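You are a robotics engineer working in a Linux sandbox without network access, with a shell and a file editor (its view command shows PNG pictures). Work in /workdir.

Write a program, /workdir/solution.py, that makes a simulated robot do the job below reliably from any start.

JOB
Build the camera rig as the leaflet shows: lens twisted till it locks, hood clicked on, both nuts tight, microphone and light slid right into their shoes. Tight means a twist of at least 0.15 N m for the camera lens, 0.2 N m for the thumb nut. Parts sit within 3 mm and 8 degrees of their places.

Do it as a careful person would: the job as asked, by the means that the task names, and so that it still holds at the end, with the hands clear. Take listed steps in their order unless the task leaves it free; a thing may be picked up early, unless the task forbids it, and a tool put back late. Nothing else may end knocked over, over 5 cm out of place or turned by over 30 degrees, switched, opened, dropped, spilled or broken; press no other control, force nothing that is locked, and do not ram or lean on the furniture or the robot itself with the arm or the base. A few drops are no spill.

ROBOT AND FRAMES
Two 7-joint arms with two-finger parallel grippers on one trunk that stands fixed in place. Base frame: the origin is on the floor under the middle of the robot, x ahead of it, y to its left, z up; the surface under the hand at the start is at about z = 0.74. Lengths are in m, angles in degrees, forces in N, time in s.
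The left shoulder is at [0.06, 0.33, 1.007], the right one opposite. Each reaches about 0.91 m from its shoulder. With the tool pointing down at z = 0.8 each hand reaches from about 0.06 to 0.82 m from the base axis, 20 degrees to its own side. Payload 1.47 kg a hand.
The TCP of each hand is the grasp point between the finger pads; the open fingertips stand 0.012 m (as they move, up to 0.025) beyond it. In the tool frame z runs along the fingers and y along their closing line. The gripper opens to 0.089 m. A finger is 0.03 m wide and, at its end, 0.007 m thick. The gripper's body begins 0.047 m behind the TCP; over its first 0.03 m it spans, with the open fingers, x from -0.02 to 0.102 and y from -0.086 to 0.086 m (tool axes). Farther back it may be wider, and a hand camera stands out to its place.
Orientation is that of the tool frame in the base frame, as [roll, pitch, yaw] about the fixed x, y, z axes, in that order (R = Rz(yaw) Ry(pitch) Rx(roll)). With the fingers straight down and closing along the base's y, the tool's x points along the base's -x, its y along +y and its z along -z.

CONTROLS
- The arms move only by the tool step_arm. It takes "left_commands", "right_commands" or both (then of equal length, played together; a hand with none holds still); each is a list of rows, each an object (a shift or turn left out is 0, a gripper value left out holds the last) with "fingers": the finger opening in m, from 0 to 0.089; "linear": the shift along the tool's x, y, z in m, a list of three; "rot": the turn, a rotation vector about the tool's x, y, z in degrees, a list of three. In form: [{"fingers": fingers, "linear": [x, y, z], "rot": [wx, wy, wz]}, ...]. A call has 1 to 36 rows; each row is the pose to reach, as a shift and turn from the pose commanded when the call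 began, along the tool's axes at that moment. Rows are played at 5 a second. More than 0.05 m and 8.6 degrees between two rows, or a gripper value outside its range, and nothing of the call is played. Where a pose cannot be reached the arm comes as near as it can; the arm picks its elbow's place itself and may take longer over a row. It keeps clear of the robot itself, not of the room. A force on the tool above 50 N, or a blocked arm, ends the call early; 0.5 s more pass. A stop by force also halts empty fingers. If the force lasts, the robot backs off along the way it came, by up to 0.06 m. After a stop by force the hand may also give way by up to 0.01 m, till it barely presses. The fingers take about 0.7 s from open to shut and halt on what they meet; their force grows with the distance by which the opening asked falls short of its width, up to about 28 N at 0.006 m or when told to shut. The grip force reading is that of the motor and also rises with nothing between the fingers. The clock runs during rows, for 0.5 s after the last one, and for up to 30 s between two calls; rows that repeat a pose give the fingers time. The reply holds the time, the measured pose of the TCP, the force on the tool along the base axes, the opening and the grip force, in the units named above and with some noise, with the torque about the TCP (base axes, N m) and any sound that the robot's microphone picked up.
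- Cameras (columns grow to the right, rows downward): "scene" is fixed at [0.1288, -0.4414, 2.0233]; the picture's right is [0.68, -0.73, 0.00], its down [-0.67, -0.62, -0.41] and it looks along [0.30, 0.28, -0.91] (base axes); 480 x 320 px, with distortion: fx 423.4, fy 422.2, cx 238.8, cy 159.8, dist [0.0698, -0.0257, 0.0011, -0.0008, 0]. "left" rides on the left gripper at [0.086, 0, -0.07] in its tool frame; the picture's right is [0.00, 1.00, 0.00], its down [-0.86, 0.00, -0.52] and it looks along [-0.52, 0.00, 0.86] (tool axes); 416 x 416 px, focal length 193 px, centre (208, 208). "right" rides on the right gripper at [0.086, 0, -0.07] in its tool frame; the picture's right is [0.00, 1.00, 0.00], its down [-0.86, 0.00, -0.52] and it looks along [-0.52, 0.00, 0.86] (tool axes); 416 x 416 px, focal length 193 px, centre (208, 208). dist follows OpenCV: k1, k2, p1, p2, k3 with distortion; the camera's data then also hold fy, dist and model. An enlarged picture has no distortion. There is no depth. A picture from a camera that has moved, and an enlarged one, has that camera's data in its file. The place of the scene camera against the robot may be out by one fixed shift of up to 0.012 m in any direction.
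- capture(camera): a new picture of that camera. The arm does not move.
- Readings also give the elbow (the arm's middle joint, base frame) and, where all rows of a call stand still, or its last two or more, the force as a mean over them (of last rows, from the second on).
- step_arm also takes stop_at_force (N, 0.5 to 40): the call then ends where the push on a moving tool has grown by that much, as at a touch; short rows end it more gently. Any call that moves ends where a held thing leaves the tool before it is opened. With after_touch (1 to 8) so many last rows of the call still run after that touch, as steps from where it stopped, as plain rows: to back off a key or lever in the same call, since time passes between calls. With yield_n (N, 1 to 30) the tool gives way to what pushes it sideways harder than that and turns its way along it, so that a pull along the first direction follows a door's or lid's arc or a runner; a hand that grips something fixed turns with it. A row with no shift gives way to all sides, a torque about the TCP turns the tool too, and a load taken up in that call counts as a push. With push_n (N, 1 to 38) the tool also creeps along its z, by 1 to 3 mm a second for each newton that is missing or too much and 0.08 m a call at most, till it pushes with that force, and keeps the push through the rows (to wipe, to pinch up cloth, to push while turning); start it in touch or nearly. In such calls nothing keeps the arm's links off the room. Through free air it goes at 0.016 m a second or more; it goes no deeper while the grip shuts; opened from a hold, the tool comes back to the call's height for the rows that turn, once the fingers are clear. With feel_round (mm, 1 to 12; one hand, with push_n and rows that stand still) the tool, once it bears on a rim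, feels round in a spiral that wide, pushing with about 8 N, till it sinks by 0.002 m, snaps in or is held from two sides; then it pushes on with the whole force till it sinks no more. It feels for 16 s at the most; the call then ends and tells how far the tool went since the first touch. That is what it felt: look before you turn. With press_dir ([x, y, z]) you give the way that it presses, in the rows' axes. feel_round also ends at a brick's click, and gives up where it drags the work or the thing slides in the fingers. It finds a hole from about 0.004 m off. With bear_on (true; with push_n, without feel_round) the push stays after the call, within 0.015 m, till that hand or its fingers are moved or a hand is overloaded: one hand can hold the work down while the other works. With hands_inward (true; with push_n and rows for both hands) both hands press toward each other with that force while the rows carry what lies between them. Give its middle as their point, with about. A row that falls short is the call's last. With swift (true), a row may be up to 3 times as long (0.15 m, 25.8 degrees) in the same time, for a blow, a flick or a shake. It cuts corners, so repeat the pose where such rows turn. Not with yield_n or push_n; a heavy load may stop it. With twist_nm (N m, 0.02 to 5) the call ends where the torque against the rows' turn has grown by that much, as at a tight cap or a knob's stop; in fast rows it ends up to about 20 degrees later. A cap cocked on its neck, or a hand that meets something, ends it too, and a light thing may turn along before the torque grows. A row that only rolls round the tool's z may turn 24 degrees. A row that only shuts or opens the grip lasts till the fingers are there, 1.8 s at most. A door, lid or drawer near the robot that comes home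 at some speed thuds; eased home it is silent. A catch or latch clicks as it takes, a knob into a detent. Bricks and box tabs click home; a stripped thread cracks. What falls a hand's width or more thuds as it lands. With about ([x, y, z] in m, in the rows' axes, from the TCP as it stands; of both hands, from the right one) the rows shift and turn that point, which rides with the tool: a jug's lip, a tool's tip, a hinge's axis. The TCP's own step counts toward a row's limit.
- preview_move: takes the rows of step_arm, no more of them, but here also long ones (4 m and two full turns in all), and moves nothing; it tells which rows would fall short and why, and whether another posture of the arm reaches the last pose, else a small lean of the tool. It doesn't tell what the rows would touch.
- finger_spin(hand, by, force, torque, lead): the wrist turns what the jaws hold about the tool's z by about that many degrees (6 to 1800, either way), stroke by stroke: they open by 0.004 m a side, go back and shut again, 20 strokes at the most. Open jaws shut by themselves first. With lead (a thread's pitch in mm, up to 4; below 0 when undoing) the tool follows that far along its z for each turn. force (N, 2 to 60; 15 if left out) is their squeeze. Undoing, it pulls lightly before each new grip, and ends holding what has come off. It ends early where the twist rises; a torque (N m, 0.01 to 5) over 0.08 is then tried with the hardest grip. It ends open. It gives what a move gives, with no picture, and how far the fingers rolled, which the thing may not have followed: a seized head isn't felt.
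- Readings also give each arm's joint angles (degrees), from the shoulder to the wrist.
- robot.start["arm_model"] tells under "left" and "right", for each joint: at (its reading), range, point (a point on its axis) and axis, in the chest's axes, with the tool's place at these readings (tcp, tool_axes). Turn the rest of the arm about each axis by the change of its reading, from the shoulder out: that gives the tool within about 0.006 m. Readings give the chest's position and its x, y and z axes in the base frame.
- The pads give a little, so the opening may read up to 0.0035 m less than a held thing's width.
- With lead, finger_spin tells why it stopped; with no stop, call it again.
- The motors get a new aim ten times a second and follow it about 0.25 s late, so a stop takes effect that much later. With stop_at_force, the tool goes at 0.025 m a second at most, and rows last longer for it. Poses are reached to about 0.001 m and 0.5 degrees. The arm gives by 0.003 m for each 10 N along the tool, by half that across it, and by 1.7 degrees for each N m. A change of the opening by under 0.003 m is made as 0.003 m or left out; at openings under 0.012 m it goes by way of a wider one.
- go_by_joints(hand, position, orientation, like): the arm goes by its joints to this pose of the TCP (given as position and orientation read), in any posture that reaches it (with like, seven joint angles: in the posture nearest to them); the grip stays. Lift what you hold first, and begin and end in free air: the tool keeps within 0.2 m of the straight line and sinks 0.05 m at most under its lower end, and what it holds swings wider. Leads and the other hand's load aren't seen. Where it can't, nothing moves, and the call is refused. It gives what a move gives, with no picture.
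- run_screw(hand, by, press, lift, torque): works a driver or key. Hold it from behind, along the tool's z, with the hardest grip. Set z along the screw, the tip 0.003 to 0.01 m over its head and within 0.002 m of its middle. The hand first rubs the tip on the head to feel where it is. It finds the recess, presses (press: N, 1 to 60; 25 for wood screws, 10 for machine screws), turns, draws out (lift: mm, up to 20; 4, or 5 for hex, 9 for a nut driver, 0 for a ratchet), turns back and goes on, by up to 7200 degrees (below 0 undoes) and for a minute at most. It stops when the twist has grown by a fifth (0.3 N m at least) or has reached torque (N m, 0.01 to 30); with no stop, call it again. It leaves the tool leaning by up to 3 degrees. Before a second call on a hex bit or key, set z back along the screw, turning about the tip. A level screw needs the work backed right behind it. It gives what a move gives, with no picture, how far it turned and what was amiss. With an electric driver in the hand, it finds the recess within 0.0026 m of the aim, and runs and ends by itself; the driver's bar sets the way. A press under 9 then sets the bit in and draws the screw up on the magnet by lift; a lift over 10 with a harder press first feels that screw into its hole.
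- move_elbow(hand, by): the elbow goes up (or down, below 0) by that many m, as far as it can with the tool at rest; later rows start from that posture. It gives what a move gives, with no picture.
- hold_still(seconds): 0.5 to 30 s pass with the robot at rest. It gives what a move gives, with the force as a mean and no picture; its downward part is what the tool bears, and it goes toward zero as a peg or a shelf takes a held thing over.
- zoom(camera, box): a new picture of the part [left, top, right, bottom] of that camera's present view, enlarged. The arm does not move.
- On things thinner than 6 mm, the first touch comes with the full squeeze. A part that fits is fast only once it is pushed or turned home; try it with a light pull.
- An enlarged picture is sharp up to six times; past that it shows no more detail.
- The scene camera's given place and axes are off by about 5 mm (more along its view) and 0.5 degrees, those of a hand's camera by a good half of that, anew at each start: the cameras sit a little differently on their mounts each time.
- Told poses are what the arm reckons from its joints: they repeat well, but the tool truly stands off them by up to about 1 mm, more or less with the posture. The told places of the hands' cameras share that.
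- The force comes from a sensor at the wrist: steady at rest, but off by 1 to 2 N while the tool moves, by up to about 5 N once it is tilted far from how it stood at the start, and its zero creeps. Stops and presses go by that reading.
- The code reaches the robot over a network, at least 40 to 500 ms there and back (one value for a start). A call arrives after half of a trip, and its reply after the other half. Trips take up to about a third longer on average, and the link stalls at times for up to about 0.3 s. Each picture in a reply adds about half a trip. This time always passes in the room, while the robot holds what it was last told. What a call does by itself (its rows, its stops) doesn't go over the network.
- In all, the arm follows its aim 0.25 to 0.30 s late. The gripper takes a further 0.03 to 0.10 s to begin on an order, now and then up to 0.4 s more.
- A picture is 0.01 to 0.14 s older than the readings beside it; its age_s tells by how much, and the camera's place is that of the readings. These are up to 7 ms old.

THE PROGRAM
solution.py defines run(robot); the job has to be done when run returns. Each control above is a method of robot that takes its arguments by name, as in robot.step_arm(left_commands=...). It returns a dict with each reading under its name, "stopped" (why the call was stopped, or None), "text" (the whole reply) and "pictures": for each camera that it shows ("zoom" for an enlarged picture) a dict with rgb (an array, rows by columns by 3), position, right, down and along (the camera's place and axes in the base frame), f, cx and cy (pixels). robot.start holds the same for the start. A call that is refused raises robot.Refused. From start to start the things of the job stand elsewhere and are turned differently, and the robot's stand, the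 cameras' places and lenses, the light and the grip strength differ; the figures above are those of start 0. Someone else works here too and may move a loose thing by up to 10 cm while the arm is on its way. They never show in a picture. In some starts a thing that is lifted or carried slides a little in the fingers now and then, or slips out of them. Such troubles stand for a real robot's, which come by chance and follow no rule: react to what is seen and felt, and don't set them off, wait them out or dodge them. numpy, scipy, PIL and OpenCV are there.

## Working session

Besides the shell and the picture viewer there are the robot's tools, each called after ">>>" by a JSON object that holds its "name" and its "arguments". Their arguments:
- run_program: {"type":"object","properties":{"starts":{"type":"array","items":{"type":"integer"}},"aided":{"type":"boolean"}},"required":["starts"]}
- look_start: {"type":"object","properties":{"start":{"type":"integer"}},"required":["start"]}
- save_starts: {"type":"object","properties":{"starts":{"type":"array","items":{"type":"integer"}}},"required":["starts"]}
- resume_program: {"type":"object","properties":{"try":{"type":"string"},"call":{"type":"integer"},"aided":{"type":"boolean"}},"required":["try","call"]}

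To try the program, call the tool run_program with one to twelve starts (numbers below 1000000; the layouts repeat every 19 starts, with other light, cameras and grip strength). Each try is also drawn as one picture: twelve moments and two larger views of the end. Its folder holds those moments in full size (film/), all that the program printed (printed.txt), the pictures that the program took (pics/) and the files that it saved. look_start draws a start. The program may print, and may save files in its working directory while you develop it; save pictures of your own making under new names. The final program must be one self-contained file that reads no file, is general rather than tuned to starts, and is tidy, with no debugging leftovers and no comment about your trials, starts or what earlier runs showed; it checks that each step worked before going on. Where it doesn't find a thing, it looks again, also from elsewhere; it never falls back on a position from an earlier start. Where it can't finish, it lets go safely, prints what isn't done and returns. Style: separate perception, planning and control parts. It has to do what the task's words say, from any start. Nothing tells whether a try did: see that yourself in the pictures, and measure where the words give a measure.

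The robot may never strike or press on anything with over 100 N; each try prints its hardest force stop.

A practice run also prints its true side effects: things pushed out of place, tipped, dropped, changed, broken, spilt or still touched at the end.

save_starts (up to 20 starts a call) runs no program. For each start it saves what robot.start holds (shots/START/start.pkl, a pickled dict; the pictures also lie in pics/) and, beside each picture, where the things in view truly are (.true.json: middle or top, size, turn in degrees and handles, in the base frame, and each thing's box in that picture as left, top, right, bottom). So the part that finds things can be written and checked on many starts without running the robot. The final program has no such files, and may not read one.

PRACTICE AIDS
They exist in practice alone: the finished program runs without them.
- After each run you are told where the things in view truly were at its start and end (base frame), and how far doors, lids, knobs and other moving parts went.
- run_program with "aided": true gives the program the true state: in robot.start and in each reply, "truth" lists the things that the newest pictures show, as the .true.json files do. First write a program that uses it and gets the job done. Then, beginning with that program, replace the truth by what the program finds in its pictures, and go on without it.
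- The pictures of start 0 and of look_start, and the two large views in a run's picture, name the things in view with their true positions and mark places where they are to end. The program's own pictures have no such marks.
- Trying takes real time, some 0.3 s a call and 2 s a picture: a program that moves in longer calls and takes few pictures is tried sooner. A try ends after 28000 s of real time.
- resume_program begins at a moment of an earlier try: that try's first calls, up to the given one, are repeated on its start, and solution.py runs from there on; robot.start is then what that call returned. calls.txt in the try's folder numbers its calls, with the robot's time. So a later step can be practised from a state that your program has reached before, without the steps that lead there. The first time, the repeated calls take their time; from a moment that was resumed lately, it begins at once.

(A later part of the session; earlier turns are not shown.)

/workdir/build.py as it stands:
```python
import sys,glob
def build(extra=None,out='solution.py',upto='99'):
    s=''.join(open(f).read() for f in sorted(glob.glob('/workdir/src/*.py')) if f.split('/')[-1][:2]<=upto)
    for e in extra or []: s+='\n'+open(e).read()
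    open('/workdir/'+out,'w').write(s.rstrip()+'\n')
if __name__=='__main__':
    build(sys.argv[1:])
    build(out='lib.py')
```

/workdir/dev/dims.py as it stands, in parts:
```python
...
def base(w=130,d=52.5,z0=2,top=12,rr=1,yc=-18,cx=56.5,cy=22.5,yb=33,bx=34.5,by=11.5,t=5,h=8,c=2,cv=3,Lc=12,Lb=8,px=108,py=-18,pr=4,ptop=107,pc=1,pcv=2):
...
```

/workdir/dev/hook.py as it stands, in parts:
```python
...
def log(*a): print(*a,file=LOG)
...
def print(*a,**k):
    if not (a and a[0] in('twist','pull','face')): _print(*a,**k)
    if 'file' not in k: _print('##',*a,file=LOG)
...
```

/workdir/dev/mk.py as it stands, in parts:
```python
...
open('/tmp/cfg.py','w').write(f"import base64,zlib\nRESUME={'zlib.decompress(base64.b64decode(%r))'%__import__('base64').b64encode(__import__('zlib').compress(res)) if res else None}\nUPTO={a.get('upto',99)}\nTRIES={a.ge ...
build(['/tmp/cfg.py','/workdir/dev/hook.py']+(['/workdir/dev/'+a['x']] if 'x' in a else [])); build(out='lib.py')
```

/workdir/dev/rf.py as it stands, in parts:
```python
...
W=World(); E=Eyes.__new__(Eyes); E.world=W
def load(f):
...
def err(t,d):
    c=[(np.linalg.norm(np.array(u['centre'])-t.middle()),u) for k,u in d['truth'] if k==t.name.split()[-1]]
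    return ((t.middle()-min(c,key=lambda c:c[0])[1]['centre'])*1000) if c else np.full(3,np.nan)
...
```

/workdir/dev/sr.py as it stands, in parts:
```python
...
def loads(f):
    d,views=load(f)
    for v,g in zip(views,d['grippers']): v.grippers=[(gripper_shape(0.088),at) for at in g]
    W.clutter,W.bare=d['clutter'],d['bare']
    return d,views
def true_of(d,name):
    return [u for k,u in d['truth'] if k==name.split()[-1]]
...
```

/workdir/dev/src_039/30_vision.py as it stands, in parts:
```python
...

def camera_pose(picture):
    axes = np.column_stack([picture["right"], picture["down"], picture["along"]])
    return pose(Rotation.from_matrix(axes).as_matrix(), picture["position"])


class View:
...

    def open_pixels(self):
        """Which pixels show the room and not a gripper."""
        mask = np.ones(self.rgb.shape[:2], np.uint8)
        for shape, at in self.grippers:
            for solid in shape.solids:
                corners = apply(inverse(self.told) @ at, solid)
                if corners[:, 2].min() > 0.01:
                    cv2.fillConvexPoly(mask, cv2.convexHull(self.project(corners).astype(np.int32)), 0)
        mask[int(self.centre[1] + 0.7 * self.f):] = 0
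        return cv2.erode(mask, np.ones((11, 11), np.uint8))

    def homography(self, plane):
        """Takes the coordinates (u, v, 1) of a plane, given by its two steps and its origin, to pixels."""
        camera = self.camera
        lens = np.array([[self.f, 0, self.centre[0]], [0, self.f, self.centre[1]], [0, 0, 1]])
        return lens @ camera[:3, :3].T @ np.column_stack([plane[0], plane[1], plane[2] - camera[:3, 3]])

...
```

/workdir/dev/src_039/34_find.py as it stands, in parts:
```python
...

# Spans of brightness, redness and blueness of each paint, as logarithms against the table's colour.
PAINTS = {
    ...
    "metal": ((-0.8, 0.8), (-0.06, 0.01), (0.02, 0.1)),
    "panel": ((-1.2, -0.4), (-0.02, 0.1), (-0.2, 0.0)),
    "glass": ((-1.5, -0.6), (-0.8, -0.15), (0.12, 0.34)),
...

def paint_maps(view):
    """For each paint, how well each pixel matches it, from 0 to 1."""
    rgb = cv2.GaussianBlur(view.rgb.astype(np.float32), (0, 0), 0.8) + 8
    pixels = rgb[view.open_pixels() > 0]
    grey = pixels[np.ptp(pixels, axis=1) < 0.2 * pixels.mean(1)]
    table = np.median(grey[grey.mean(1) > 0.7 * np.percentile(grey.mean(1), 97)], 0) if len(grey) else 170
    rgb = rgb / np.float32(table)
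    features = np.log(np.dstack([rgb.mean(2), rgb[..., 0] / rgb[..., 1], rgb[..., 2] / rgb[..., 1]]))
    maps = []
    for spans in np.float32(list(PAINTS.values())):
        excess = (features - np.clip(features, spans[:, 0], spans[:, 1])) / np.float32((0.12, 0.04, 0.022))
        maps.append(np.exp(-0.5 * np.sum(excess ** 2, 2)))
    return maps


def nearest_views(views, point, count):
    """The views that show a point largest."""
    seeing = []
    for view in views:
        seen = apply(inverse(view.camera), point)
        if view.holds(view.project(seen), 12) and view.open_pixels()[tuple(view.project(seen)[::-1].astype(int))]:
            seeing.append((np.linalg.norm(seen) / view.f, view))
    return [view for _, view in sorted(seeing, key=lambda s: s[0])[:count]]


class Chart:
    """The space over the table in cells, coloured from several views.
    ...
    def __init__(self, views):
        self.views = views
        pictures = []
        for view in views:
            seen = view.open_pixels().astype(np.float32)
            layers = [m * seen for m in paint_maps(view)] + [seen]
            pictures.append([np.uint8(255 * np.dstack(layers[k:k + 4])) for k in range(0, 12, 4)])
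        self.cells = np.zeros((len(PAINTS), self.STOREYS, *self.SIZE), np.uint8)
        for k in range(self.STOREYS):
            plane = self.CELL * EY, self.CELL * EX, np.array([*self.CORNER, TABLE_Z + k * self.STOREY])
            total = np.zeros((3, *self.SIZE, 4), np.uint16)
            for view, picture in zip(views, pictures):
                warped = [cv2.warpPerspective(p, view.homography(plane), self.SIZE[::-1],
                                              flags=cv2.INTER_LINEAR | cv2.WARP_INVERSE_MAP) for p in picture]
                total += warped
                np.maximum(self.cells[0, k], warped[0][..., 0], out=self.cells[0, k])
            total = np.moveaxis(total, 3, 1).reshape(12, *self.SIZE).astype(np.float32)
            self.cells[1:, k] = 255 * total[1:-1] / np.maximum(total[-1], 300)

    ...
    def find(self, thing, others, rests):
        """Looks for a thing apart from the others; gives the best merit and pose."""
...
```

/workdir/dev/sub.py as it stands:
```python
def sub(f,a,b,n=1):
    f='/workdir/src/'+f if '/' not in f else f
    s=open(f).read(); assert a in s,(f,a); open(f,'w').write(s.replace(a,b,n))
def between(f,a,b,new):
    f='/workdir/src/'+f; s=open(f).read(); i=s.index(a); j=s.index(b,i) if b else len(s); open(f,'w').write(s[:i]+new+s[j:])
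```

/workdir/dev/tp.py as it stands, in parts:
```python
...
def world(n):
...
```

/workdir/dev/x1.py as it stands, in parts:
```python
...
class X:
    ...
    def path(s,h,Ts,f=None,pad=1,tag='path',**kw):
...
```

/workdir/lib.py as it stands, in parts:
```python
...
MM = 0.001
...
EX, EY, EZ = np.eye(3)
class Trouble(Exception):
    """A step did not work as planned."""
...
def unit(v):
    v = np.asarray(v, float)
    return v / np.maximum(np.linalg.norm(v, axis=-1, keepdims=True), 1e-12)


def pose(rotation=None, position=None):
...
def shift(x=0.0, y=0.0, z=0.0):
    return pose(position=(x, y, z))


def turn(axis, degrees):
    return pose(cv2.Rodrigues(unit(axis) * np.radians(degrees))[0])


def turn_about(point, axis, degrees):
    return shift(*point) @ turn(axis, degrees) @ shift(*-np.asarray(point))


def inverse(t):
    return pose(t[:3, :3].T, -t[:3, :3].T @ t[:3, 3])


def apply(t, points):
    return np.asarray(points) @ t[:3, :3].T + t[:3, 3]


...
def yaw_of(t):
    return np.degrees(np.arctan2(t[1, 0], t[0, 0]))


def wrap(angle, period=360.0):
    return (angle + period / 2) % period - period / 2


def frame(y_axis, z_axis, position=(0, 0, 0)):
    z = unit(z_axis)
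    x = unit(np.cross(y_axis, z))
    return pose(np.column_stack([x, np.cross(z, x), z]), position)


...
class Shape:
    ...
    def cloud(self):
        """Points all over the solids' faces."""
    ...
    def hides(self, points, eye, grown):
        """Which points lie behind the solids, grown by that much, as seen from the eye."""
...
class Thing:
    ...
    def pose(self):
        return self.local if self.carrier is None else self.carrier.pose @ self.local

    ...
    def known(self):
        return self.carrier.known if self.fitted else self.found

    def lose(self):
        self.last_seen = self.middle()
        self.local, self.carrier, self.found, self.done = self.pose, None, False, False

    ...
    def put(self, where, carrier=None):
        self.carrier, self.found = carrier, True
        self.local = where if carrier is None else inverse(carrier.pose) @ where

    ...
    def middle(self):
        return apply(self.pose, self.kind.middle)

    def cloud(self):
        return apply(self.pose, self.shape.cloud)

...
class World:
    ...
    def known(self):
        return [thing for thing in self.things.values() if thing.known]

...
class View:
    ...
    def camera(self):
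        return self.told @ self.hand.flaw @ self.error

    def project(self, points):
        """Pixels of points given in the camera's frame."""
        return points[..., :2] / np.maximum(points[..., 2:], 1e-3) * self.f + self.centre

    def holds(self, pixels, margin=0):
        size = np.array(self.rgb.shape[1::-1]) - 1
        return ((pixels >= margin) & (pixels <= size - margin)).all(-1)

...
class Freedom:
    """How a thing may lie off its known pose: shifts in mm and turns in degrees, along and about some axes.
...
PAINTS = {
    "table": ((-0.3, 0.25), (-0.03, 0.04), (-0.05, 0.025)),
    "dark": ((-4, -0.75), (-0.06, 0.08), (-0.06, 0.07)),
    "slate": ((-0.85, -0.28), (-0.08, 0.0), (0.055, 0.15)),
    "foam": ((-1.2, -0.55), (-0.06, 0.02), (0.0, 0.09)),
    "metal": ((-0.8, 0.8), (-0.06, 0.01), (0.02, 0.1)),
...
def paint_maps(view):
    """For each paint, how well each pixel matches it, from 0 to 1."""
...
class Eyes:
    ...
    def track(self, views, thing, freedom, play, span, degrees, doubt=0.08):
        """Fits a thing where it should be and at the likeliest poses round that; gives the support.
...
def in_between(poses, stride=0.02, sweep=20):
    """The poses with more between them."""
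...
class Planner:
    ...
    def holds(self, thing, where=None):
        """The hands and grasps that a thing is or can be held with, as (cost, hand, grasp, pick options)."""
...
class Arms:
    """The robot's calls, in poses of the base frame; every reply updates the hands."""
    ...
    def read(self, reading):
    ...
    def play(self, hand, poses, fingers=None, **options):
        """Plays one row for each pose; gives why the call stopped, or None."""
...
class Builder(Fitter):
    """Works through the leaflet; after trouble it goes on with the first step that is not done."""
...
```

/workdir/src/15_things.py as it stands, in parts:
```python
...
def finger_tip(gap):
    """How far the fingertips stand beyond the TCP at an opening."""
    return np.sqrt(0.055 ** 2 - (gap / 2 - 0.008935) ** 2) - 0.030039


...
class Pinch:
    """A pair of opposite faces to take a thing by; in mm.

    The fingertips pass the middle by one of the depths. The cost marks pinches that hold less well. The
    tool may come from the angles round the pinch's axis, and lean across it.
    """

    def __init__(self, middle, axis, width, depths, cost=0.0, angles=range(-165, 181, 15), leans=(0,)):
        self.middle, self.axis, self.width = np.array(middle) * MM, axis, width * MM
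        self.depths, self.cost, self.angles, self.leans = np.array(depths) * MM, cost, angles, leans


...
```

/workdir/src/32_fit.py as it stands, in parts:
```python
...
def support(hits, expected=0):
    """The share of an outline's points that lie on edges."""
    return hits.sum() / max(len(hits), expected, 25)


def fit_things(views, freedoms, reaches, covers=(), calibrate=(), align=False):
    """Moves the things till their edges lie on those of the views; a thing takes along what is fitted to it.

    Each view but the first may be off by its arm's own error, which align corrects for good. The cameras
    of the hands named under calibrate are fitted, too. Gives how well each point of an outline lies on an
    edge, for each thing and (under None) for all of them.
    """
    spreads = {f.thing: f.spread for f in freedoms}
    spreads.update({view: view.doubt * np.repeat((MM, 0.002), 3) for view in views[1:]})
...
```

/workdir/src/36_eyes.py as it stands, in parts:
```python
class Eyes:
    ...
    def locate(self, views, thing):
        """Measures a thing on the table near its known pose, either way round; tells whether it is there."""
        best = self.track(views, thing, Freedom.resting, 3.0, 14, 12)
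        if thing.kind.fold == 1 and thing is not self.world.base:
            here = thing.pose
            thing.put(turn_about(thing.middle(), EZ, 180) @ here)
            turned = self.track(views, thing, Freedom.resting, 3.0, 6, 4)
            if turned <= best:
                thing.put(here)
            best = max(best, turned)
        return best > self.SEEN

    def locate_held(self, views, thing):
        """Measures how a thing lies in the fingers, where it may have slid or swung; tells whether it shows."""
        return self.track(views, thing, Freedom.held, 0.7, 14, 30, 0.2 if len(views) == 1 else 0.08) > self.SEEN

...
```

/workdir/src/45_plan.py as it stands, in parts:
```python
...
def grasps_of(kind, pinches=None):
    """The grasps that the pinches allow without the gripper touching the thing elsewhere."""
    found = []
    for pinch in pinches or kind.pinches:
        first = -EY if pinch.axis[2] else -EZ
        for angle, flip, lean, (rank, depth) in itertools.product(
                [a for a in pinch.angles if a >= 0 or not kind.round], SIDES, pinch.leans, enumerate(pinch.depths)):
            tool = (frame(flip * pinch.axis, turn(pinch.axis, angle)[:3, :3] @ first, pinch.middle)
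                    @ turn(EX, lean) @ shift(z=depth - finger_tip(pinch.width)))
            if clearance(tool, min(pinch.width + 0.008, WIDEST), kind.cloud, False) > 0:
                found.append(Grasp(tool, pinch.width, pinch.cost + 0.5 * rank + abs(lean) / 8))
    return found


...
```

View /workdir/pics/m.png

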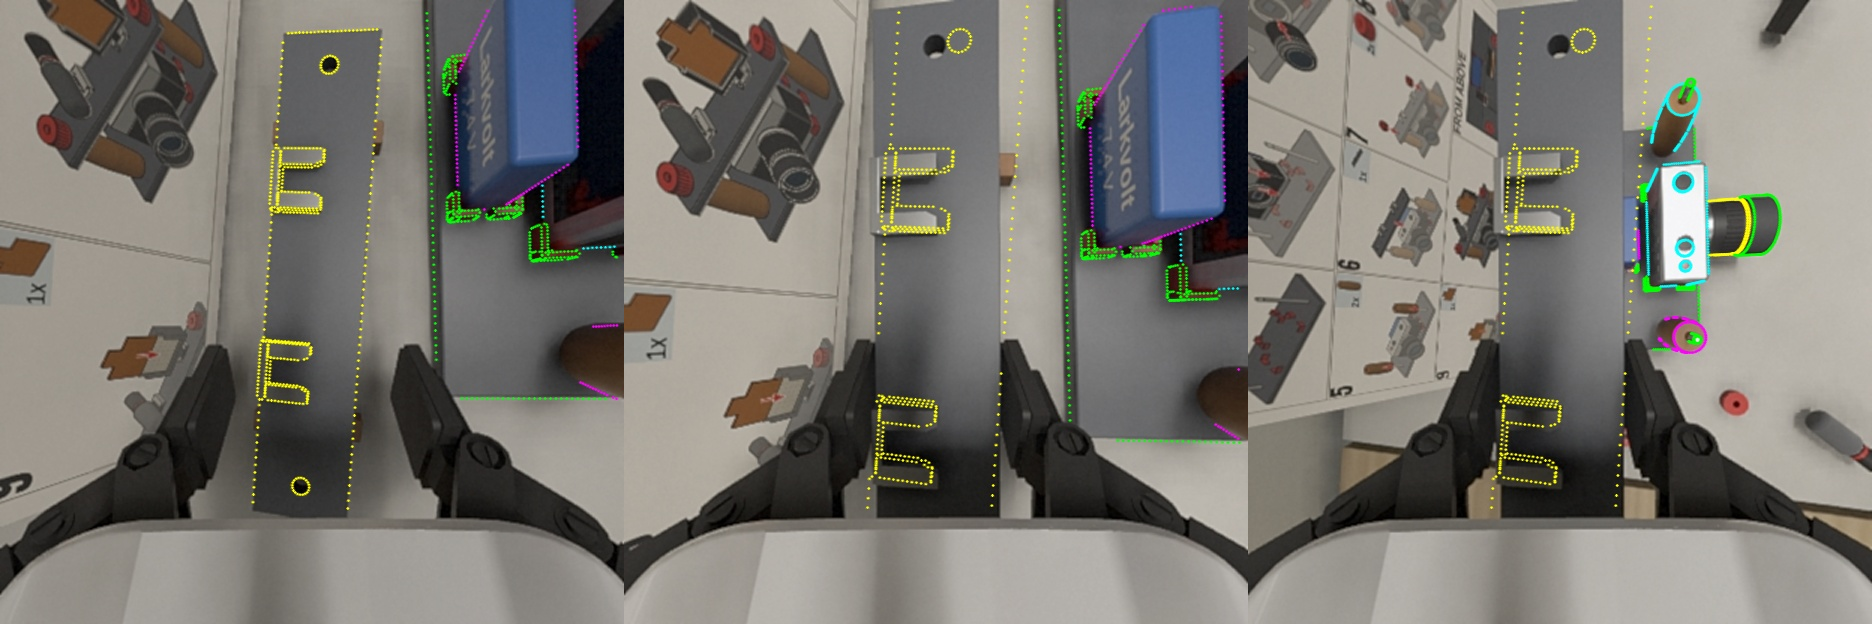

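```bash
cd /workdir && grep -n "##" runs/041_start0/log.txt runs/041_start17/log.txt runs/041_start16/log.txt; awk '/STATE 2 /,/STATE 3 /' runs/041_start0/log.txt | grep -v "look zoom" | cut -c1-200 | head -40; awk '/STATE 4 /,/STATE 5 /' runs/041_start17/log.txt | grep -v "look zoom" | sed 's/  */ /g'| cut -c1-220 | sed -n 18,80p
```

```text
runs/041_start0/log.txt:113:## camera: the camera lies otherwise than planned
runs/041_start0/log.txt:122:## camera: the camera lies otherwise than planned
runs/041_start0/log.txt:705:## BUILT
runs/041_start0/log.txt:706:## real 1771 cpu 190
runs/041_start17/log.txt:211:## lens: the lens did not catch in its mount
runs/041_start17/log.txt:270:## hood: the hood is not where it was
runs/041_start17/log.txt:748:## BUILT
runs/041_start17/log.txt:749:## real 1797 cpu 221
runs/041_start16/log.txt:208:## right nut: the right nut is not where it was
runs/041_start16/log.txt:778:## BUILT
runs/041_start16/log.txt:779:## real 1740 cpu 182
STATE 2 call 75
       plan camera [('left', 'tilt 0', 'tcp', array([ 5.5 ,  0.  , 33.42]), 'gap 84'), ('right', 'tilt 15', 'tcp', array([-48.21,  30.96,  22.  ]), 'gap 53')] True
76 t134 cpu3.2 park>travel>rise    r [ 600.6 -163.5 1000.5] F[-0.3  0.2  0.2] g31.3  
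77 t136 park>travel>swing go_by_joints   r [ 329.6 -420.3 1099.7] F[-0.2  0.3  0.1] g31.3  
78 t139 enter>travel>rise    l [435.5 -73.7 999.7] F[-0.4 -0.3  0.2] g88.8  
79 t142 enter>travel>swing go_by_joints   l [ 399.7  -83.  1000.4] F[ 0.4  0.3 -0.2] g88.8  
80 t145 pick>enter>glide    l [399.7 -83.  858.4] F[ 0.   0.  -0.3] g83.9  
       locate camera moved 1.0 mm 0.5 deg [0.81, 0.78] err[ 0.5  0.4 -0.8] 
82 t148 bring>pick>glide    l [399.9 -83.7 812.3] F[-0.3  0.4  0. ] g83.9  
       locate camera moved 0.9 mm 179.8 deg [0.79, 0.8] err[-1.7  0.8 -1.3] 
## camera: the camera lies otherwise than planned
84 t150 recover>withdraw>set_fingers    l [400.  -83.6 812.4] F[-0.28  0.41  0.04] g88.1  
85 t152 withdraw>back_off>glide    l [399.7 -83.3 872.7] F[-0.1  0.3 -0.2] g88.1  
86 t154 work>recover>rise    l [ 398.9  -83.7 1000.4] F[ 0.2  0.  -0.2] g88.1  
       plan camera [('left', 'tilt 1', 'tcp', array([ 5.5 ,  0.  , 33.42]), 'gap 84'), ('right', 'tilt 15', 'tcp', array([-48.21,  30.96,  22.  ]), 'gap 53')] True
87 t160 cpu2.1 enter>travel>swing go_by_joints   l [ 399.6  -72.6 1000. ] F[0.1 0.3 0. ] g88.1  
88 t163 pick>enter>glide    l [399.7 -73.  859.2] F[0.2 0.2 0. ] g83.9  
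       locate camera moved 2.4 mm 179.7 deg [0.8, 0.89] err[ 0.5 -0.  -1.1] 
## camera: the camera lies otherwise than planned
90 t165 recover>withdraw>set_fingers    l [399.6 -73.1 859.4] F[0.25 0.19 0.03] g88.1  
91 t167 withdraw>back_off>glide    l [399.5 -73.3 919.3] F[0.1 0.3 0.1] g88.1  
92 t169 work>recover>rise    l [ 400.2  -73.5 1000.3] F[-0.2  0.3 -0.1] g88.1  
       plan camera [('right', 'tilt 15', 'tcp', array([ 7.42,  0.  , 33.16]), 'gap 84'), ('left', 'tilt 15', 'tcp', array([-48.21,  30.96,  22.  ]), 'gap 53')] True
93 t175 cpu2.2 park>travel>swing go_by_joints   l [ 329.2  420.1 1100.4] F[ 0.2  0.1 -0.2] g88.1  
94 t178 enter>travel>swing go_by_joints   r [ 401.8 -106.6 1000.3] F[-0.3  0.2  0.2] g31.3  
95 t181 pick>enter>glide    r [ 401.5 -106.8  856.4] F[-0.4  0.3  0.3] g84.4  
       locate camera moved 1.0 mm 0.3 deg [0.86, 0.8] err[ 0.6 -0.5 -0.4] 
97 t184 bring>pick>glide    r [400.5 -96.  811.9] F[-0.1  0.2  0.2] g84.4  
       locate camera moved 0.3 mm 0.2 deg [0.89, 0.82] err[ 0.5 -0.5 -0.6] 
99 t187 pick>close_in>touch  {'stop_at_force': 6}  r [400.3 -86.1 772.9] F[-0.1  0.3  0.2] g84.4  
100 t189 pick>grip>set_fingers    r [399.9 -86.2 772.9] F[-0.17  0.16  0.63] g66.0  
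101 t191 bring>pick>glide    r [400.3 -86.4 803.3] F[-0.3  0.5 -3.6] g66.0  
       low way [803, 803, 814, 825, 825] turn 69
       preview every row is in reach
103 t195 hand_over>carry>glide    r [435.9 -24.3 824.7] F[-0.18  0.51 -3.17] g66.0  
       locate_held camera moved 0.5 mm 0.2 deg [0.88] err[ 0.3 -0.1 -1. ] 
105 t199 enter>travel>swing go_by_joints   l [438.7 110.7 999.6] F[ 0.1  0.3 -0.2] g88.1  
106 t201 hand_over>enter>glide    l [438.9 111.1 929.4] F[ 0.4  0.2 -0.5] g58.0  
       locate_held camera moved 0.3 mm 0.2 deg [0.82] err[-0.1  0.1 -1. ] 
109 t205 bring>hand_over>glide    l [417.2  56.8 883. ] F[ 0.2  0.1 -0.1] g58.0  
136 t255 enter>travel>swing go_by_joints r [ 582.5 -160.6 1000.3] F[-0.5 -0.3 0.3] g87.7 
137 t257 post_watch>enter>glide r [ 582.3 -161.2 965.8] F[-0.4 -0.1 0.4] g87.7 
 locate_rig base moved 1.4 mm 0.3 deg [0.75] err[ 1.5 -0. -0.4] 
 locate_held lens moved 0.4 mm 0.4 deg [0.75] err[ 2. 0.2 -1.1] 
140 t261 cpu2.7 twist_on>lined_up>glide l [513.7 -97.6 792. ] F[ 0.1 -0.1 -1.1] g53.0 
141 t263 twist_on>lined_up>touch {'stop_at_force': 4} l [532.7 -94.6 792.1] F[ 0. 0.1 -0.7] g53.0 
 locate_rig base moved 1.4 mm 0.1 deg [0.7] err[0.5 0.6 0.3] 
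 locate_held lens moved 1.6 mm 2.1 deg [0.64] err[ 1.3 0.7 -0.1] 
144 t268 cpu2.8 twist_on>lined_up>settle l [531.4 -93.2 791.5] F[-0.1 -0.4 -0.9] g53.0 
145 t269 twist_on>lined_up>settle l [532.5 -93.4 792.4] F[ 0. -0.2 -0.7] g53.0 
146 t270 twist_on>tap_in>settle l [532.7 -93.2 791.8] F[ 0. -0.1 -0.6] g53.0 
147 t271 twist_on>tap_in>settle l [532.7 -93.2 791.9] F[ 0.1 -0.2 -0.5] g53.0 
148 t272 twist_on>tap_in>settle l [533.9 -93.7 792.3] F[ 0.1 -0.1 -0.6] g53.0 
149 t274 twist_on>tap_in>touch {'stop_at_force': 2.5} l [539.9 -92.7 792.7] F[-0.9 -0.1 -0.2] g53.0 stopped in row 9 (left hand): changed by as much as was asked 
150 t276 twist_on>twist>turn_by l [539.8 -92.7 792.6] F[-0.69 -0.18 0.13] g53.0 
151 t282 work>twist_on>twist {'twist_nm': 0.15} l [540.9 -96.8 790.9] F[-0.3 0.36 0.64] g53.0 
152 t283 twist_on>holds_fast>nudge l [538.2 -96.9 790.9] F[-0.29 0.06 -0.72] g53.0 
153 t285 twist_on>holds_fast>nudge l [540.1 -97. 791. ] F[-1.33 -0.08 0.03] g53.0 
154 t287 lined_up><genexpr>>touch {'stop_at_force': 4} l [532.3 -93.5 791.4] F[ 0. 0. -0.7] g53.0 
155 t289 lined_up><genexpr>>touch {'stop_at_force': 4} l [513.7 -96.2 791.6] F[-0.1 -0.2 -0.8] g53.0 
## lens: the lens did not catch in its mount
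156 t292 work>recover>rise l [513.2 -96.1 999. ] F[-0.1 -0.2 -0.7] g53.0 
157 t294 work>recover>rise r [ 582. -161.5 1000. ] F[-0.6 -0.3 0.3] g87.7 
 plan lens [('left', 'tilt 56', 'tcp', array([ 7.15, -0.51, 33.96]), 'gap 62')] False
 locate_held lens moved 1.5 mm 1.9 deg [0.82] err[ 2.4 1. -1.3] 
159 t296 park>travel>swing go_by_joints r [ 329.7 -420.3 1100. ] F[-0.2 -0.5 0.4] g87.7 
 low way [1000, 1000, 896, 792, 792] turn 2
 preview every row is in reach
161 t300 lined_up>carry>glide l [512.6 -96.3 791.3] F[ 0.09 -0.07 -1.07] g53.0 
162 t303 enter>travel>swing go_by_joints r [ 581.8 -161.2 999.9] F[-0.4 -0.1 0.3] g87.7 
163 t306 post_watch>enter>glide r [ 582.2 -160. 966.8] F[-0.4 -0.3 0.6] g87.7 
 locate_rig base moved 1.2 mm 0.4 deg [0.72] err[1.9 0.1 0.4] 
 locate_held lens moved 0.6 mm 0.8 deg [0.7] err[ 1.6 0.8 -0.3] 
166 t310 cpu2.9 twist_on>lined_up>glide l [514.4 -96.8 792.1] F[-0.2 -0.1 -0.8] g53.0 
167 t312 twist_on>lined_up>touch {'stop_at_force': 4} l [532.5 -93.4 792.3] F[-0.2 0.1 -1.1] g53.0 
 locate_rig base moved 0.3 mm 0.1 deg [0.75] err[1.6 0.4 0.4] 
 locate_held lens moved 0.6 mm 0.8 deg [0.68] err[ 2.2 -0.1 -0.4] 
170 t316 cpu2.7 twist_on>lined_up>settle l [532.7 -93.4 792.2] F[-0.1 0.2 -0.9] g53.0 
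171 t317 twist_on>lined_up>settle l [532.8 -93.4 792.8] F[-0.1 0.2 -0.7] g53.0 
172 t318 twist_on>tap_in>settle l [533.9 -93.5 792.1] F[-0.1 0.1 -0.9] g53.0 
173 t319 twist_on>tap_in>settle l [534. -93.3 792.8] F[-0.1 0.2 -0.9] g53.0 
174 t322 twist_on>tap_in>touch {'stop_at_force': 2.5} l [541.9 -92.5 793.3] F[ 1.3 -1.5 -1.2] g53.0 stopped in row 10 (left hand): changed by as much as was asked 
175 t323 twist_on>twist>turn_by l [541.6 -92.3 793.3] F[ 1.57 -2.08 -0.93] g53.0 
176 t329 work>twist_on>twist {'twist_nm': 0.15} l [542.4 -96.8 791. ] F[-0.95 0.98 -1.65] g53.0 
177 t330 twist_on>holds_fast>nudge l [541.9 -96.3 791.5] F[ 4.52 -0.52 -3.73] g53.0 
178 t332 twist_on>holds_fast>nudge l [542.4 -96.7 791.1] F[-0.28 0.23 -3.31] g53.0 
179 t333 work>twist_on>set_fingers l [542.5 -96.8 791.4] F[-0.44 0.14 -0.52] g62.6 
180 t336 work>twist_on>glide l [540.9 -90.8 793.1] F[ 0. -0.1 0.2] g62.6 
181 t337 work>twist_on>set_fingers l [540.7 -92.3 793.1] F[-0.26 -1.45 0.27] g54.1 
182 t339 twist_on>twist>turn_by l [540.7 -92.2 793.1] F[ 0.03 -2.48 0.13] g54.1 
183 t344 work>twist_on>twist {'twist_nm': 0.15} l [541.3 -95.1 792.1] F[-0.1 -2.5 0.4] g54.1 stopped in row 15 (left hand): the torque grew by the amount asked 
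184 t345 twist><genexpr>>turn_by l [541.3 -95.2 792.1] F[-0.69 -0.71 0.49] g54.1 
185 t347 twist><genexpr>>turn_by l [541.3 -95.4 792. ] F[-0.51 0.25 0.46] g54.1 
186 t348 twist><genexpr>>turn_by l [541.4 -95.6 791.9] F[-0.88 0.76 0.53] g54.1 
187 t350 twist><genexpr>>turn_by l [541.4 -95.9 792.3] F[-0.85 0.8 1.27] g54.1 
188 t351 twist_on>let_go>set_fingers l [541.4 -96. 792.3] F[-0.33 0.33 0.73] g61.9 
189 t353 let_go>back_off>glide l [ 505.5 -126.2 828.9] F[-0.3 -0.1 0.5] g61.9 
 locate_rig base moved 1.3 mm 0.4 deg [0.81] err[2.2 1.3 0.3] 
 locate_seated lens moved 0.3 mm 0.3 deg [0.69] err[ 1.9 1.4 -1.1] [-0.19 0.18 0.28]
STATE 5 call 191
```

```bash
cd /workdir && cat dev/rf.py dev/sr.py dev/sub.py dev/st.py dev/x4.py; ls runs/*/fit/*_locate.pkl | wc -l; ls runs/*/fit/*_search.pkl | wc -l; df -h /workdir | tail -1
```

```text
# replay fits offline: rf.py RUN [pattern]
import sys,glob,pickle,time
sys.path.insert(0,'/workdir')
from build import build; build(out='lib.py')
from lib import *
np.set_printoptions(precision=1,suppress=True,linewidth=200)
W=World(); E=Eyes.__new__(Eyes); E.world=W
def load(f):
    d=pickle.load(open(f,'rb'))
    for h,v in zip(W.hands,d['hands']): h.pose,h.gap,h.mount,h.flaw=v
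    H={h.name:h for h in W.hands}
    for n,(c,l,fo,w) in d['things'].items():
        t=W.things[n]; t.carrier=W.things.get(c) or H.get(c); t.local,t.found,t.width=l,fo,w
        if t.fitted: t.local=t.seat
    views=[]
    for png,told,f,c,hn in d['views']:
        pic=dict(rgb=cv2.imdecode(png,1),f=f,cx=c[0]+0.5,cy=c[1]+0.5,right=told[:3,0],down=told[:3,1],along=told[:3,2],position=told[:3,3])
        views.append(View(pic,H[hn],[(gripper_shape(round(h.gap,3)),h.pose) for h in W.hands]))
    return d,views
def err(t,d):
    c=[(np.linalg.norm(np.array(u['centre'])-t.middle()),u) for k,u in d['truth'] if k==t.name.split()[-1]]
    return ((t.middle()-min(c,key=lambda c:c[0])[1]['centre'])*1000) if c else np.full(3,np.nan)
_t=Eyes.track
def tr(self,*a):
    r=_t(self,*a); self.sup.append(round(float(r),2)); return r
Eyes.track=tr
if __name__=='__main__':
  rng=np.random.default_rng(0)
  for run in sys.argv[1].split(','):
    for f in sorted(glob.glob('/workdir/runs/%s*/fit/*%s*.pkl'%(run,sys.argv[2] if len(sys.argv)>2 else ''))):
        d,views=load(f); name=d['name']
        if name=='misplacement': continue
        t=W.base if name=='locate_rig' else W.things[d['thing']]
        def go():
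            E.sup=[]
            return E.locate_rig(views) if name=='locate_rig' else getattr(E,name)(views,t)
        t0=time.time(); b=t.pose; go(); good=t.pose; dd=difference(b,good)
        out='%s %s %s sup%s moved %.1f/%.1f err%s %.1fs'%(run,f.split('/')[-1][:-4],t.name,E.sup,dd[0]*1000,dd[1],err(t,d),time.time()-t0)
        if len(sys.argv)>3:
            res=[]
            for k in range(int(sys.argv[3])):
                fr=Freedom.held(t) if name=='locate_held' else Freedom.resting(t)
                v=np.zeros(6); v[fr.plane]=rng.uniform(-1,1,3)*(0.008,0.008,np.radians(12 if name=='locate_held' else 3))
                t.put(fr.axes@small_motion(v)@inverse(fr.axes)@good,t.carrier); go()
                res.append('%.1f/%.0f(%.2f)'%(1000*np.linalg.norm(t.middle()-apply(good,t.kind.middle)),angle_between(t.pose[:3,2],good[:3,2]) if t.kind.round else difference(t.pose,good)[1],max(E.sup)))
                t.put(good,t.carrier)
            out+=' | '+' '.join(res)
        print(out)
# offline search tools
from rf import *
def loads(f):
    d,views=load(f)
    for v,g in zip(views,d['grippers']): v.grippers=[(gripper_shape(0.088),at) for at in g]
    W.clutter,W.bare=d['clutter'],d['bare']
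    return d,views
def true_of(d,name):
    return [u for k,u in d['truth'] if k==name.split()[-1]]
def draw(views,things,point,out,size=0.09,n=4):
    ims=[]
    for v in nearest_views(views,point,n):
        seen=apply(inverse(v.camera),point); c=v.project(seen); r=size*v.f/seen[2]; s=180/r
        M=np.array([[s,0,180-s*c[0]],[0,s,180-s*c[1]]])
        im=cv2.warpAffine((255*(v.rgb/255.)**0.75).astype(np.uint8),M,(360,360),flags=cv2.INTER_CUBIC)
        for k,t in enumerate(things):
            at=inverse(v.camera)@t.pose
            o=Outline(v,t.shape,lambda x:at,None,[]); o.trace(0)
            for p in o.pixels(0): cv2.circle(im,tuple(int(a) for a in (M[:,:2]@p+M[:,2])*16),10,[(0,255,0),(255,0,255),(0,255,255),(255,255,0)][k%4],-1,cv2.LINE_AA,4)
        ims.append(im)
    im=np.hstack(ims+[np.zeros((360,360,3),np.uint8)]*(n-len(ims)))[...,::-1]
    if out: cv2.imwrite(out,im)
    return im
def sub(f,a,b,n=1):
    f='/workdir/src/'+f if '/' not in f else f
    s=open(f).read(); assert a in s,(f,a); open(f,'w').write(s.replace(a,b,n))
def between(f,a,b,new):
    f='/workdir/src/'+f; s=open(f).read(); i=s.index(a); j=s.index(b,i) if b else len(s); open(f,'w').write(s[:i]+new+s[j:])
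import sys,glob,pickle,time
sys.path.insert(0,'/workdir')
from build import build; build(out='lib.py')
from lib import *
np.set_printoptions(precision=1,suppress=True,linewidth=200)
def state(run,k,things=None):
    d=glob.glob(f'/workdir/runs/{run}*')[0]
    st=pickle.load(open(f'{d}/state{k:02d}.pkl','rb')); W=World()
    W.clutter,W.bare=st['clutter'],st['bare']
    P=Planner(W,st['start'])
    for h,v in zip(W.hands,st['hands']):
        h.aim,h.mount,h.flaw=v; h.joints=P.homes[h].joints; h.pose=h.aim=P.homes[h].poses[0]; h.gap=0.088
    for n,(c,l,f,w) in (things or st['things']).items():
        t=W.things[n]; t.carrier=W.things.get(c) or {h.name:h for h in W.hands}.get(c); t.local,t.found,t.width=l,f,w
        if t.fitted: t.local=t.seat
    return W,P
def desc(r): return 'NONE' if not r else '>'.join('%s%.0f'%(x.hand.name[0],angle_between(x.poses[-1][:3,2],-EZ)) for x in (r[0],r[2]) if x)
_touch=Arms.touch
def tch(self,hand,target,force,*a,**k):
    r=_touch(self,hand,target,force,*a,**k)
    if sys._getframe(1).f_code.co_name=='slide_in':
        W=SPY.W; t=W.load(hand)
        if t:
            v=B[0].eyes.look(hand.other,t.surroundings()); 
            tr={k:u for k,u in SPY.truth[SPY.n]}
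            log('    TRUE',truth_err(t),{k:(u['centre'],u['yaw'],u.get('tilt')) for k,u in tr.items() if k in(t.name,'bar')},'hand',hand.pose[:3,3]*1000,hand.torque)
            v2=B[0].eyes.look(hand,t.surroundings())
            overlay([v,v2],[],'slide')
    return r
Arms.touch=tch
B=[]
_i=Builder.__init__
def ini(self,r): _i(self,r); B.append(self)
Builder.__init__=ini
727
16
/dev/vda        252G  5.3G   76G   7% /
```

```bash
cd /workdir && cat > dev/flip.py <<'E'
from rf import *
def likeness(views, thing, covers):
    matches=[]
    for view in views:
        if not hasattr(view,'pm'): view.pm=paint_maps(view)
        shape, at, eye = thing.shape, thing.pose, view.camera[:3, 3]
        points = shape.cloud + 2*MM*unit(thing.kind.middle - shape.cloud)
        crossings = shape.crossings(points, apply(inverse(at), eye))
        points = apply(at, points); points += crossings.max(1,keepdims=True)*(eye-points)
        pixels = view.project(apply(inverse(view.camera), points))
        keep = view.holds(pixels) & crossings.any(1)
        for other, where in view.grippers + [(t.shape, t.pose) for t in covers if t is not thing]:
            keep &= ~other.hides(apply(inverse(where), points), apply(inverse(where), eye), MM)
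        paints = np.array([list(PAINTS).index(p) for p in shape.paints])[crossings.argmax(1)]
        x,y=pixels[keep].round().astype(int).T
        matches.append(np.array(view.pm)[paints[keep],y,x])
    return np.concatenate(matches).mean()
if __name__=='__main__':
  fs=sorted(glob.glob('/workdir/runs/0[34]*/fit/*_locate.pkl'))
  for f in fs:
    d=pickle.load(open(f,'rb'))
    if d['thing'] not in sys.argv[1].split(','): continue
    d,views=load(f); t=W.things[d['thing']]
    tr=[u for k,u in d['truth'] if k==t.name]
    if not tr or t.pose[2,2]<0.9 or np.linalg.norm(err(t,d))>12: continue
    if abs(wrap(yaw_of(t.pose)-tr[0]['yaw']))>90: t.put(turn_about(t.middle(),EZ,180)@t.pose)
    E.sup=[]; t0=time.time()
    a=E.track(views,t,Freedom.resting,3.0,14,12); la=likeness(views,t,W.known())
    t.put(turn_about(t.middle(),EZ,180)@t.pose)
    b=E.track(views,t,Freedom.resting,3.0,6,4); lb=likeness(views,t,W.known())
    print(f.split('/')[-3],f.split('/')[-1][:3],t.name,'%.2f %.2f | %.2f %.2f | %.2f %.2f'%(a,b,la,lb,a-b,la-lb))
E
cd dev && timeout 550 python3 flip.py camera,microphone,light,bar > /tmp/flip.txt; python3 - <<'E'
import numpy as np,collections
R=collections.defaultdict(list)
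for l in open('/tmp/flip.txt'):
    p=l.split(); R[p[2]].append([float(x) for x in (p[3],p[6],p[-2],p[-1])])
for k,v in R.items():
    v=np.array(v); print(k,len(v),'sup',np.percentile(v[:,0],[0,10,50]),'like',np.percentile(v[:,1],[0,10,50]),'dE',np.percentile(v[:,2],[0,10,50]),'dP',np.percentile(v[:,3],[0,10,50]),'sum',np.percentile(v[:,2]+v[:,3],[0,10,50]))
E
```

```text
microphone 46 sup [0.86 0.87 0.93] like [0.6   0.705 0.87 ] dE [0.41  0.45  0.545] dP [0.02  0.235 0.295] sum [0.65  0.755 0.86 ]
light 39 sup [0.81 0.82 0.89] like [0.83 0.87 0.99] dE [0.13 0.26 0.52] dP [0.07  0.208 0.51 ] sum [0.47  0.496 1.   ]
camera 76 sup [0.77  0.785 0.86 ] like [0.58  0.645 0.78 ] dE [-0.02  0.07  0.08] dP [0.05 0.09 0.15] sum [0.09  0.16  0.235]
bar 36 sup [0.73  0.785 0.825] like [0.45  0.51  0.685] dE [0.26  0.325 0.375] dP [0.    0.015 0.04 ] sum [0.3  0.35 0.42]
```

```bash
cd /workdir && cat > /tmp/e.py <<'E'
import sys; sys.path.insert(0,'/workdir/dev')
from sub import *
sub('45_plan.py','''            tool = (frame(flip * pinch.axis, turn(pinch.axis, angle)[:3, :3] @ first, pinch.middle)
                    @ turn(EX, lean) @ shift(z=depth - finger_tip(pinch.width)))''','''            tool = (shift(*pinch.middle) @ turn(EX, lean) @ frame(flip * pinch.axis, turn(pinch.axis, angle)[:3, :3] @ first)
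                    @ shift(z=depth - finger_tip(pinch.width)))''')
sub('15_things.py','come from the angles round the pinch\'s axis, and lean across it.','come from the angles round the pinch\'s axis, and lean about the thing\'s x.')
E
python3 /tmp/e.py; cd dev; cat > /tmp/l.py <<'E'
import sys; sys.path.insert(0,'/workdir/dev')
from sr import *
for f in sorted(glob.glob('/workdir/runs/*/fit/*_search.pkl')):
    d=pickle.load(open(f,'rb')); n=d['thing']
    print(f[14:],n,len(d['views']),round(d['views'][0][2]),[(u['centre'],u['yaw'],u.get('tilt')) for u in true_of(d,n)][-2:], d['things'][n][1][:3,3])
print(d['truth'][0])
E
python3 /tmp/l.py
```

```text
039_start11/fit/073_search.pkl battery 5 193 [([0.745, -0.384, 0.751], 10.0, 90), ([0.745, -0.384, 0.751], 10.0, 90)] [ 0.8 -0.4  0.8]
039_start11/fit/470_search.pkl right nut 5 193 [([0.667, -0.112, 0.843], -137.0, 0), ([0.628, 0.011, 0.747], 78.0, 0)] [0.6 0.  0.8]
039_start12/fit/073_search.pkl battery 5 193 [([0.493, -0.298, 0.751], -173.0, 90), ([0.493, -0.298, 0.751], -173.0, 90)] [ 0.5 -0.3  0.8]
039_start13/fit/141_search.pkl right nut 5 193 [([0.585, 0.085, 0.747], -5.0, 0), ([0.597, 0.134, 0.747], 96.0, 0)] [0.7 0.1 0.7]
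039_start13/fit/582_search.pkl light 5 193 [([0.476, -0.061, 0.752], -90.0, 90), ([0.476, -0.061, 0.752], -90.0, 90)] [ 0.5 -0.1  0.7]
039_start13/fit/608_search.pkl light 12 193 [([0.476, -0.061, 0.752], -90.0, 90), ([0.476, -0.061, 0.752], -90.0, 90)] [ 0.5 -0.1  0.7]
039_start13/fit/620_search.pkl light 5 193 [([0.476, -0.061, 0.752], -90.0, 90), ([0.476, -0.061, 0.752], -90.0, 90)] [ 0.5 -0.1  0.7]
039_start13/fit/646_search.pkl light 12 193 [([0.476, -0.061, 0.752], -90.0, 90), ([0.476, -0.061, 0.752], -90.0, 90)] [ 0.5 -0.1  0.7]
039_start2/fit/089_search.pkl battery 5 193 [([0.477, -0.163, 0.765], 2.0, 0), ([0.477, -0.163, 0.765], 2.0, 0)] [ 0.5 -0.2  0.8]
039_start2/fit/394_search.pkl left nut 5 193 [([0.545, 0.172, 0.747], -100.0, 0), ([0.6, 0.153, 0.747], -100.0, 0)] [0.6 0.2 0.8]
039_start2/fit/452_search.pkl left nut 5 193 [([0.744, 0.02, 0.752], -156.0, 90), ([0.6, 0.153, 0.747], -100.0, 0)] [0.6 0.1 0.8]
039_start4/fit/465_search.pkl filter 5 193 [([0.617, -0.333, 0.774], -88.0, 5), ([0.617, -0.333, 0.774], -88.0, 5)] [ 0.6 -0.3  0.9]
039_start8/fit/142_search.pkl lens 5 193 [([0.459, -0.177, 0.764], -159.0, 0), ([0.459, -0.177, 0.764], -159.0, 0)] [ 0.5 -0.1  0.7]
041_start16/fit/166_search.pkl right nut 5 345 [([0.446, -0.272, 0.747], -162.0, 0), ([0.527, -0.001, 0.747], 43.0, 0)] [ 0.5 -0.2  0.7]
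041_start17/fit/213_search.pkl hood 5 357 [([0.431, -0.339, 0.751], -8.0, 0), ([0.431, -0.339, 0.751], -8.0, 0)] [ 0.4 -0.2  0.7]
041_start18/fit/098_search.pkl camera 5 342 [([0.547, -0.01, 0.765], -102.0, 0), ([0.547, -0.01, 0.765], -102.0, 0)] [0.5 0.  0.7]
('base', {'name': 'rig base', 'centre': [0.679, -0.043, 0.793], 'size': [0.26, 0.105, 0.107], 'yaw': -84.0, 'tilt': 0, 'foot_top_z': [0.74, 0.847]})
```

```bash
cd /workdir && cat > /tmp/e.py <<'E'
import sys; sys.path.insert(0,'/workdir/dev')
from sub import *
s=open('/workdir/src/34_find.py').read()
i=s.index('# Spans of brightness'); j=s.index('def paint_maps'); k=s.index('def nearest_views')
paints=s[i:j].replace('"panel": ((-1.2, -0.4)','"panel": ((-1.2, 0.3)')
open('/workdir/src/34_find.py','w').write(s[:i]+s[k:])
sub('30_vision.py','def camera_pose',paints+'def camera_pose')
between('30_vision.py','    def open_pixels','    def homography','''    def stamp(self, mask, corners, value):
        """Fills in the pixels that a convex solid covers."""
        corners = apply(inverse(self.camera), corners)
        if corners[:, 2].min() > 0.01:
            cv2.fillConvexPoly(mask, cv2.convexHull(self.project(corners).round().astype(np.int32)), value)

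    @functools.cached_property
    def open_pixels(self):
        """Which pixels show the room and not a gripper."""
        mask = np.ones(self.rgb.shape[:2], np.uint8)
        for shape, at in self.grippers:
            for solid in shape.solids:
                self.stamp(mask, apply(at, solid), 0)
        mask[int(self.centre[1] + 0.7 * self.f):] = 0
        return cv2.erode(mask, np.ones((11, 11), np.uint8))

    @functools.cached_property
    def paints(self):
        """For each paint, how well each pixel matches it, from 0 to 1."""
        rgb = cv2.GaussianBlur(self.rgb.astype(np.float32), (0, 0), 0.8) + 8
        pixels = rgb[self.open_pixels > 0]
        grey = pixels[np.ptp(pixels, axis=1) < 0.2 * pixels.mean(1)]
        table = np.median(grey[grey.mean(1) > 0.7 * np.percentile(grey.mean(1), 97)], 0) if len(grey) else 170
        rgb = rgb / np.float32(table)
        features = np.log(np.dstack([rgb.mean(2), rgb[..., 0] / rgb[..., 1], rgb[..., 2] / rgb[..., 1]]))
        excess = [(features - np.clip(features, *spans.T)) / np.float32((0.12, 0.04, 0.022))
                  for spans in np.float32(list(PAINTS.values()))]
        return np.exp(-0.5 * np.sum(np.square(excess), 3))

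    def explained(self, things):
        """How well each pixel matches a paint that one of the things has there."""
        masks = np.zeros(self.paints.shape, np.uint8)
        for thing in things:
            for solid, paint in zip(thing.shape.solids, thing.shape.paints):
                self.stamp(masks[list(PAINTS).index(paint)], apply(thing.pose, solid), 1)
        return np.max(masks * self.paints, 0)

''')
sub('34_find.py','view.open_pixels()[','view.open_pixels[')
sub('34_find.py','''            seen = view.open_pixels().astype(np.float32)
            layers = [m * seen for m in paint_maps(view)] + [seen]
''','''            seen = view.open_pixels.astype(np.float32)
            layers = [m * seen for m in view.paints] + [seen]
''')
sub('32_fit.py','def fit_things(','''def likeness(views, thing, covers):
    """How well the views show a thing's paints where they should be, from 0 to 1."""
    shape, matches = thing.shape, []
    inside = shape.cloud + 2 * MM * unit(thing.kind.middle - shape.cloud)
    for view in views:
        eye, points = view.camera[:3, 3], apply(thing.pose, inside)
        crossings = shape.crossings(inside, apply(inverse(thing.pose), eye))
        points += crossings.max(1, keepdims=True) * (eye - points)
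        pixels = view.project(apply(inverse(view.camera), points))
        shown = view.holds(pixels) & crossings.any(1)
        for other, at in view.grippers + [(t.shape, t.pose) for t in covers if t is not thing]:
            shown &= ~other.hides(apply(inverse(at), points), apply(inverse(at), eye), MM)
        paints = np.array([list(PAINTS).index(p) for p in shape.paints])[crossings.argmax(1)]
        matches.append(view.paints[(paints[shown], *pixels[shown, ::-1].round().astype(int).T)])
    return support(np.concatenate(matches))


def fit_things(''')
between('36_eyes.py','''        best = self.track(views, thing, Freedom.resting, 3.0, 14, 12)''','    def locate_held','''        ways, reversible = [], thing.kind.fold == 1 and thing is not self.world.base
        for span, degrees in ((14, 12), (6, 4))[:1 + reversible]:
            found = self.track(views, thing, Freedom.resting, 3.0, span, degrees)
            ways.append((found + likeness(views, thing, self.world.known()), found, thing.pose))
            thing.put(turn_about(thing.middle(), EZ, 180) @ thing.pose)
        _, found, where = max(ways, key=lambda way: way[0])
        thing.put(where)
        return found > self.SEEN

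''')
E
python3 /tmp/e.py; cat > dev/x5.py <<'E'
# drop lab
DROPPED=set(); DICE=np.random.default_rng(); B=[]
_i=Builder.__init__
def ini(self,r):
    _i(self,r); B.append(self)
    x=int(abs(r.start['left_position'][0]*1e4)+abs(r.start['right_position'][1]*1e4))
    self.first=[0,0,1,2,2,3,4,6,7,8,9,10][DICE.integers(12)] if 'FIRST' not in globals() else FIRST; log('FIRST DROP',self.first)
Builder.__init__=ini
def drop(hand):
    b=B[0]; t=b.world.load(hand); DROPPED.add(t.name)
    log('DROP',t.name,t.middle()*1000,'in base',apply(inverse(b.world.base.pose),t.middle())*1000)
    b.arms.play(hand,[hand.aim]*2,min(hand.gap+0.012,0.089))
    t.lose(); raise Trouble('it slipped')
def due(hand):
    b=B[0]; t=b.world.load(hand)
    return t and t.host and t.name not in DROPPED and [x for x,_ in b.leaflet].index(t)>=b.first
_g=Arms.glide
def gl(self,hand,poses,**k):
    f1,f2=sys._getframe(1).f_code.co_name,sys._getframe(2).f_code.co_name
    if f1=='carry' and f2=='lined_up' and due(hand) and DICE.random()<0.7:
        W=SPY.W; t=W.load(hand); ps=in_between([hand.aim]+poses,0.01,4); tree=cKDTree(W.base.cloud()[:,:2])
        ok=[i for i,p in enumerate(ps) if tree.query(apply(p@t.local,t.kind.middle)[:2])[0]<0.02] or [len(ps)-1]
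        i=DICE.choice(ok); _g(self,hand,ps[min(1,i):i+1:2][:-1]+[ps[i]],**k); drop(hand)
    return _g(self,hand,poses,**k)
Arms.glide=gl
_s=Arms.settle
def stl(self,hand,target):
    if sys._getframe(1).f_code.co_name=='lined_up' and due(hand): drop(hand)
    return _s(self,hand,target)
Arms.settle=stl
E
python3 dev/mk.py tries=3 x=x5.py; cd dev; python3 rf.py 041_start0 _locate. | head -12; python3 - <<'E'
from sr import *
d,views=loads('/workdir/runs/039_start13/fit/582_search.pkl')
t=W.things['light']; t0=time.time(); c=Chart(views); r=c.find(t,W.known(),t.kind.rests); print(r,time.time()-t0)
E
```

```text
(np.float64(0.5059444469041604), array([[-0. ,  0. ,  1. ,  0.4],
       [-1. ,  0. , -0. , -0.1],
       [-0. , -1. ,  0. ,  0.8],
       [ 0. ,  0. ,  0. ,  1. ]])) 2.5199239253997803
```

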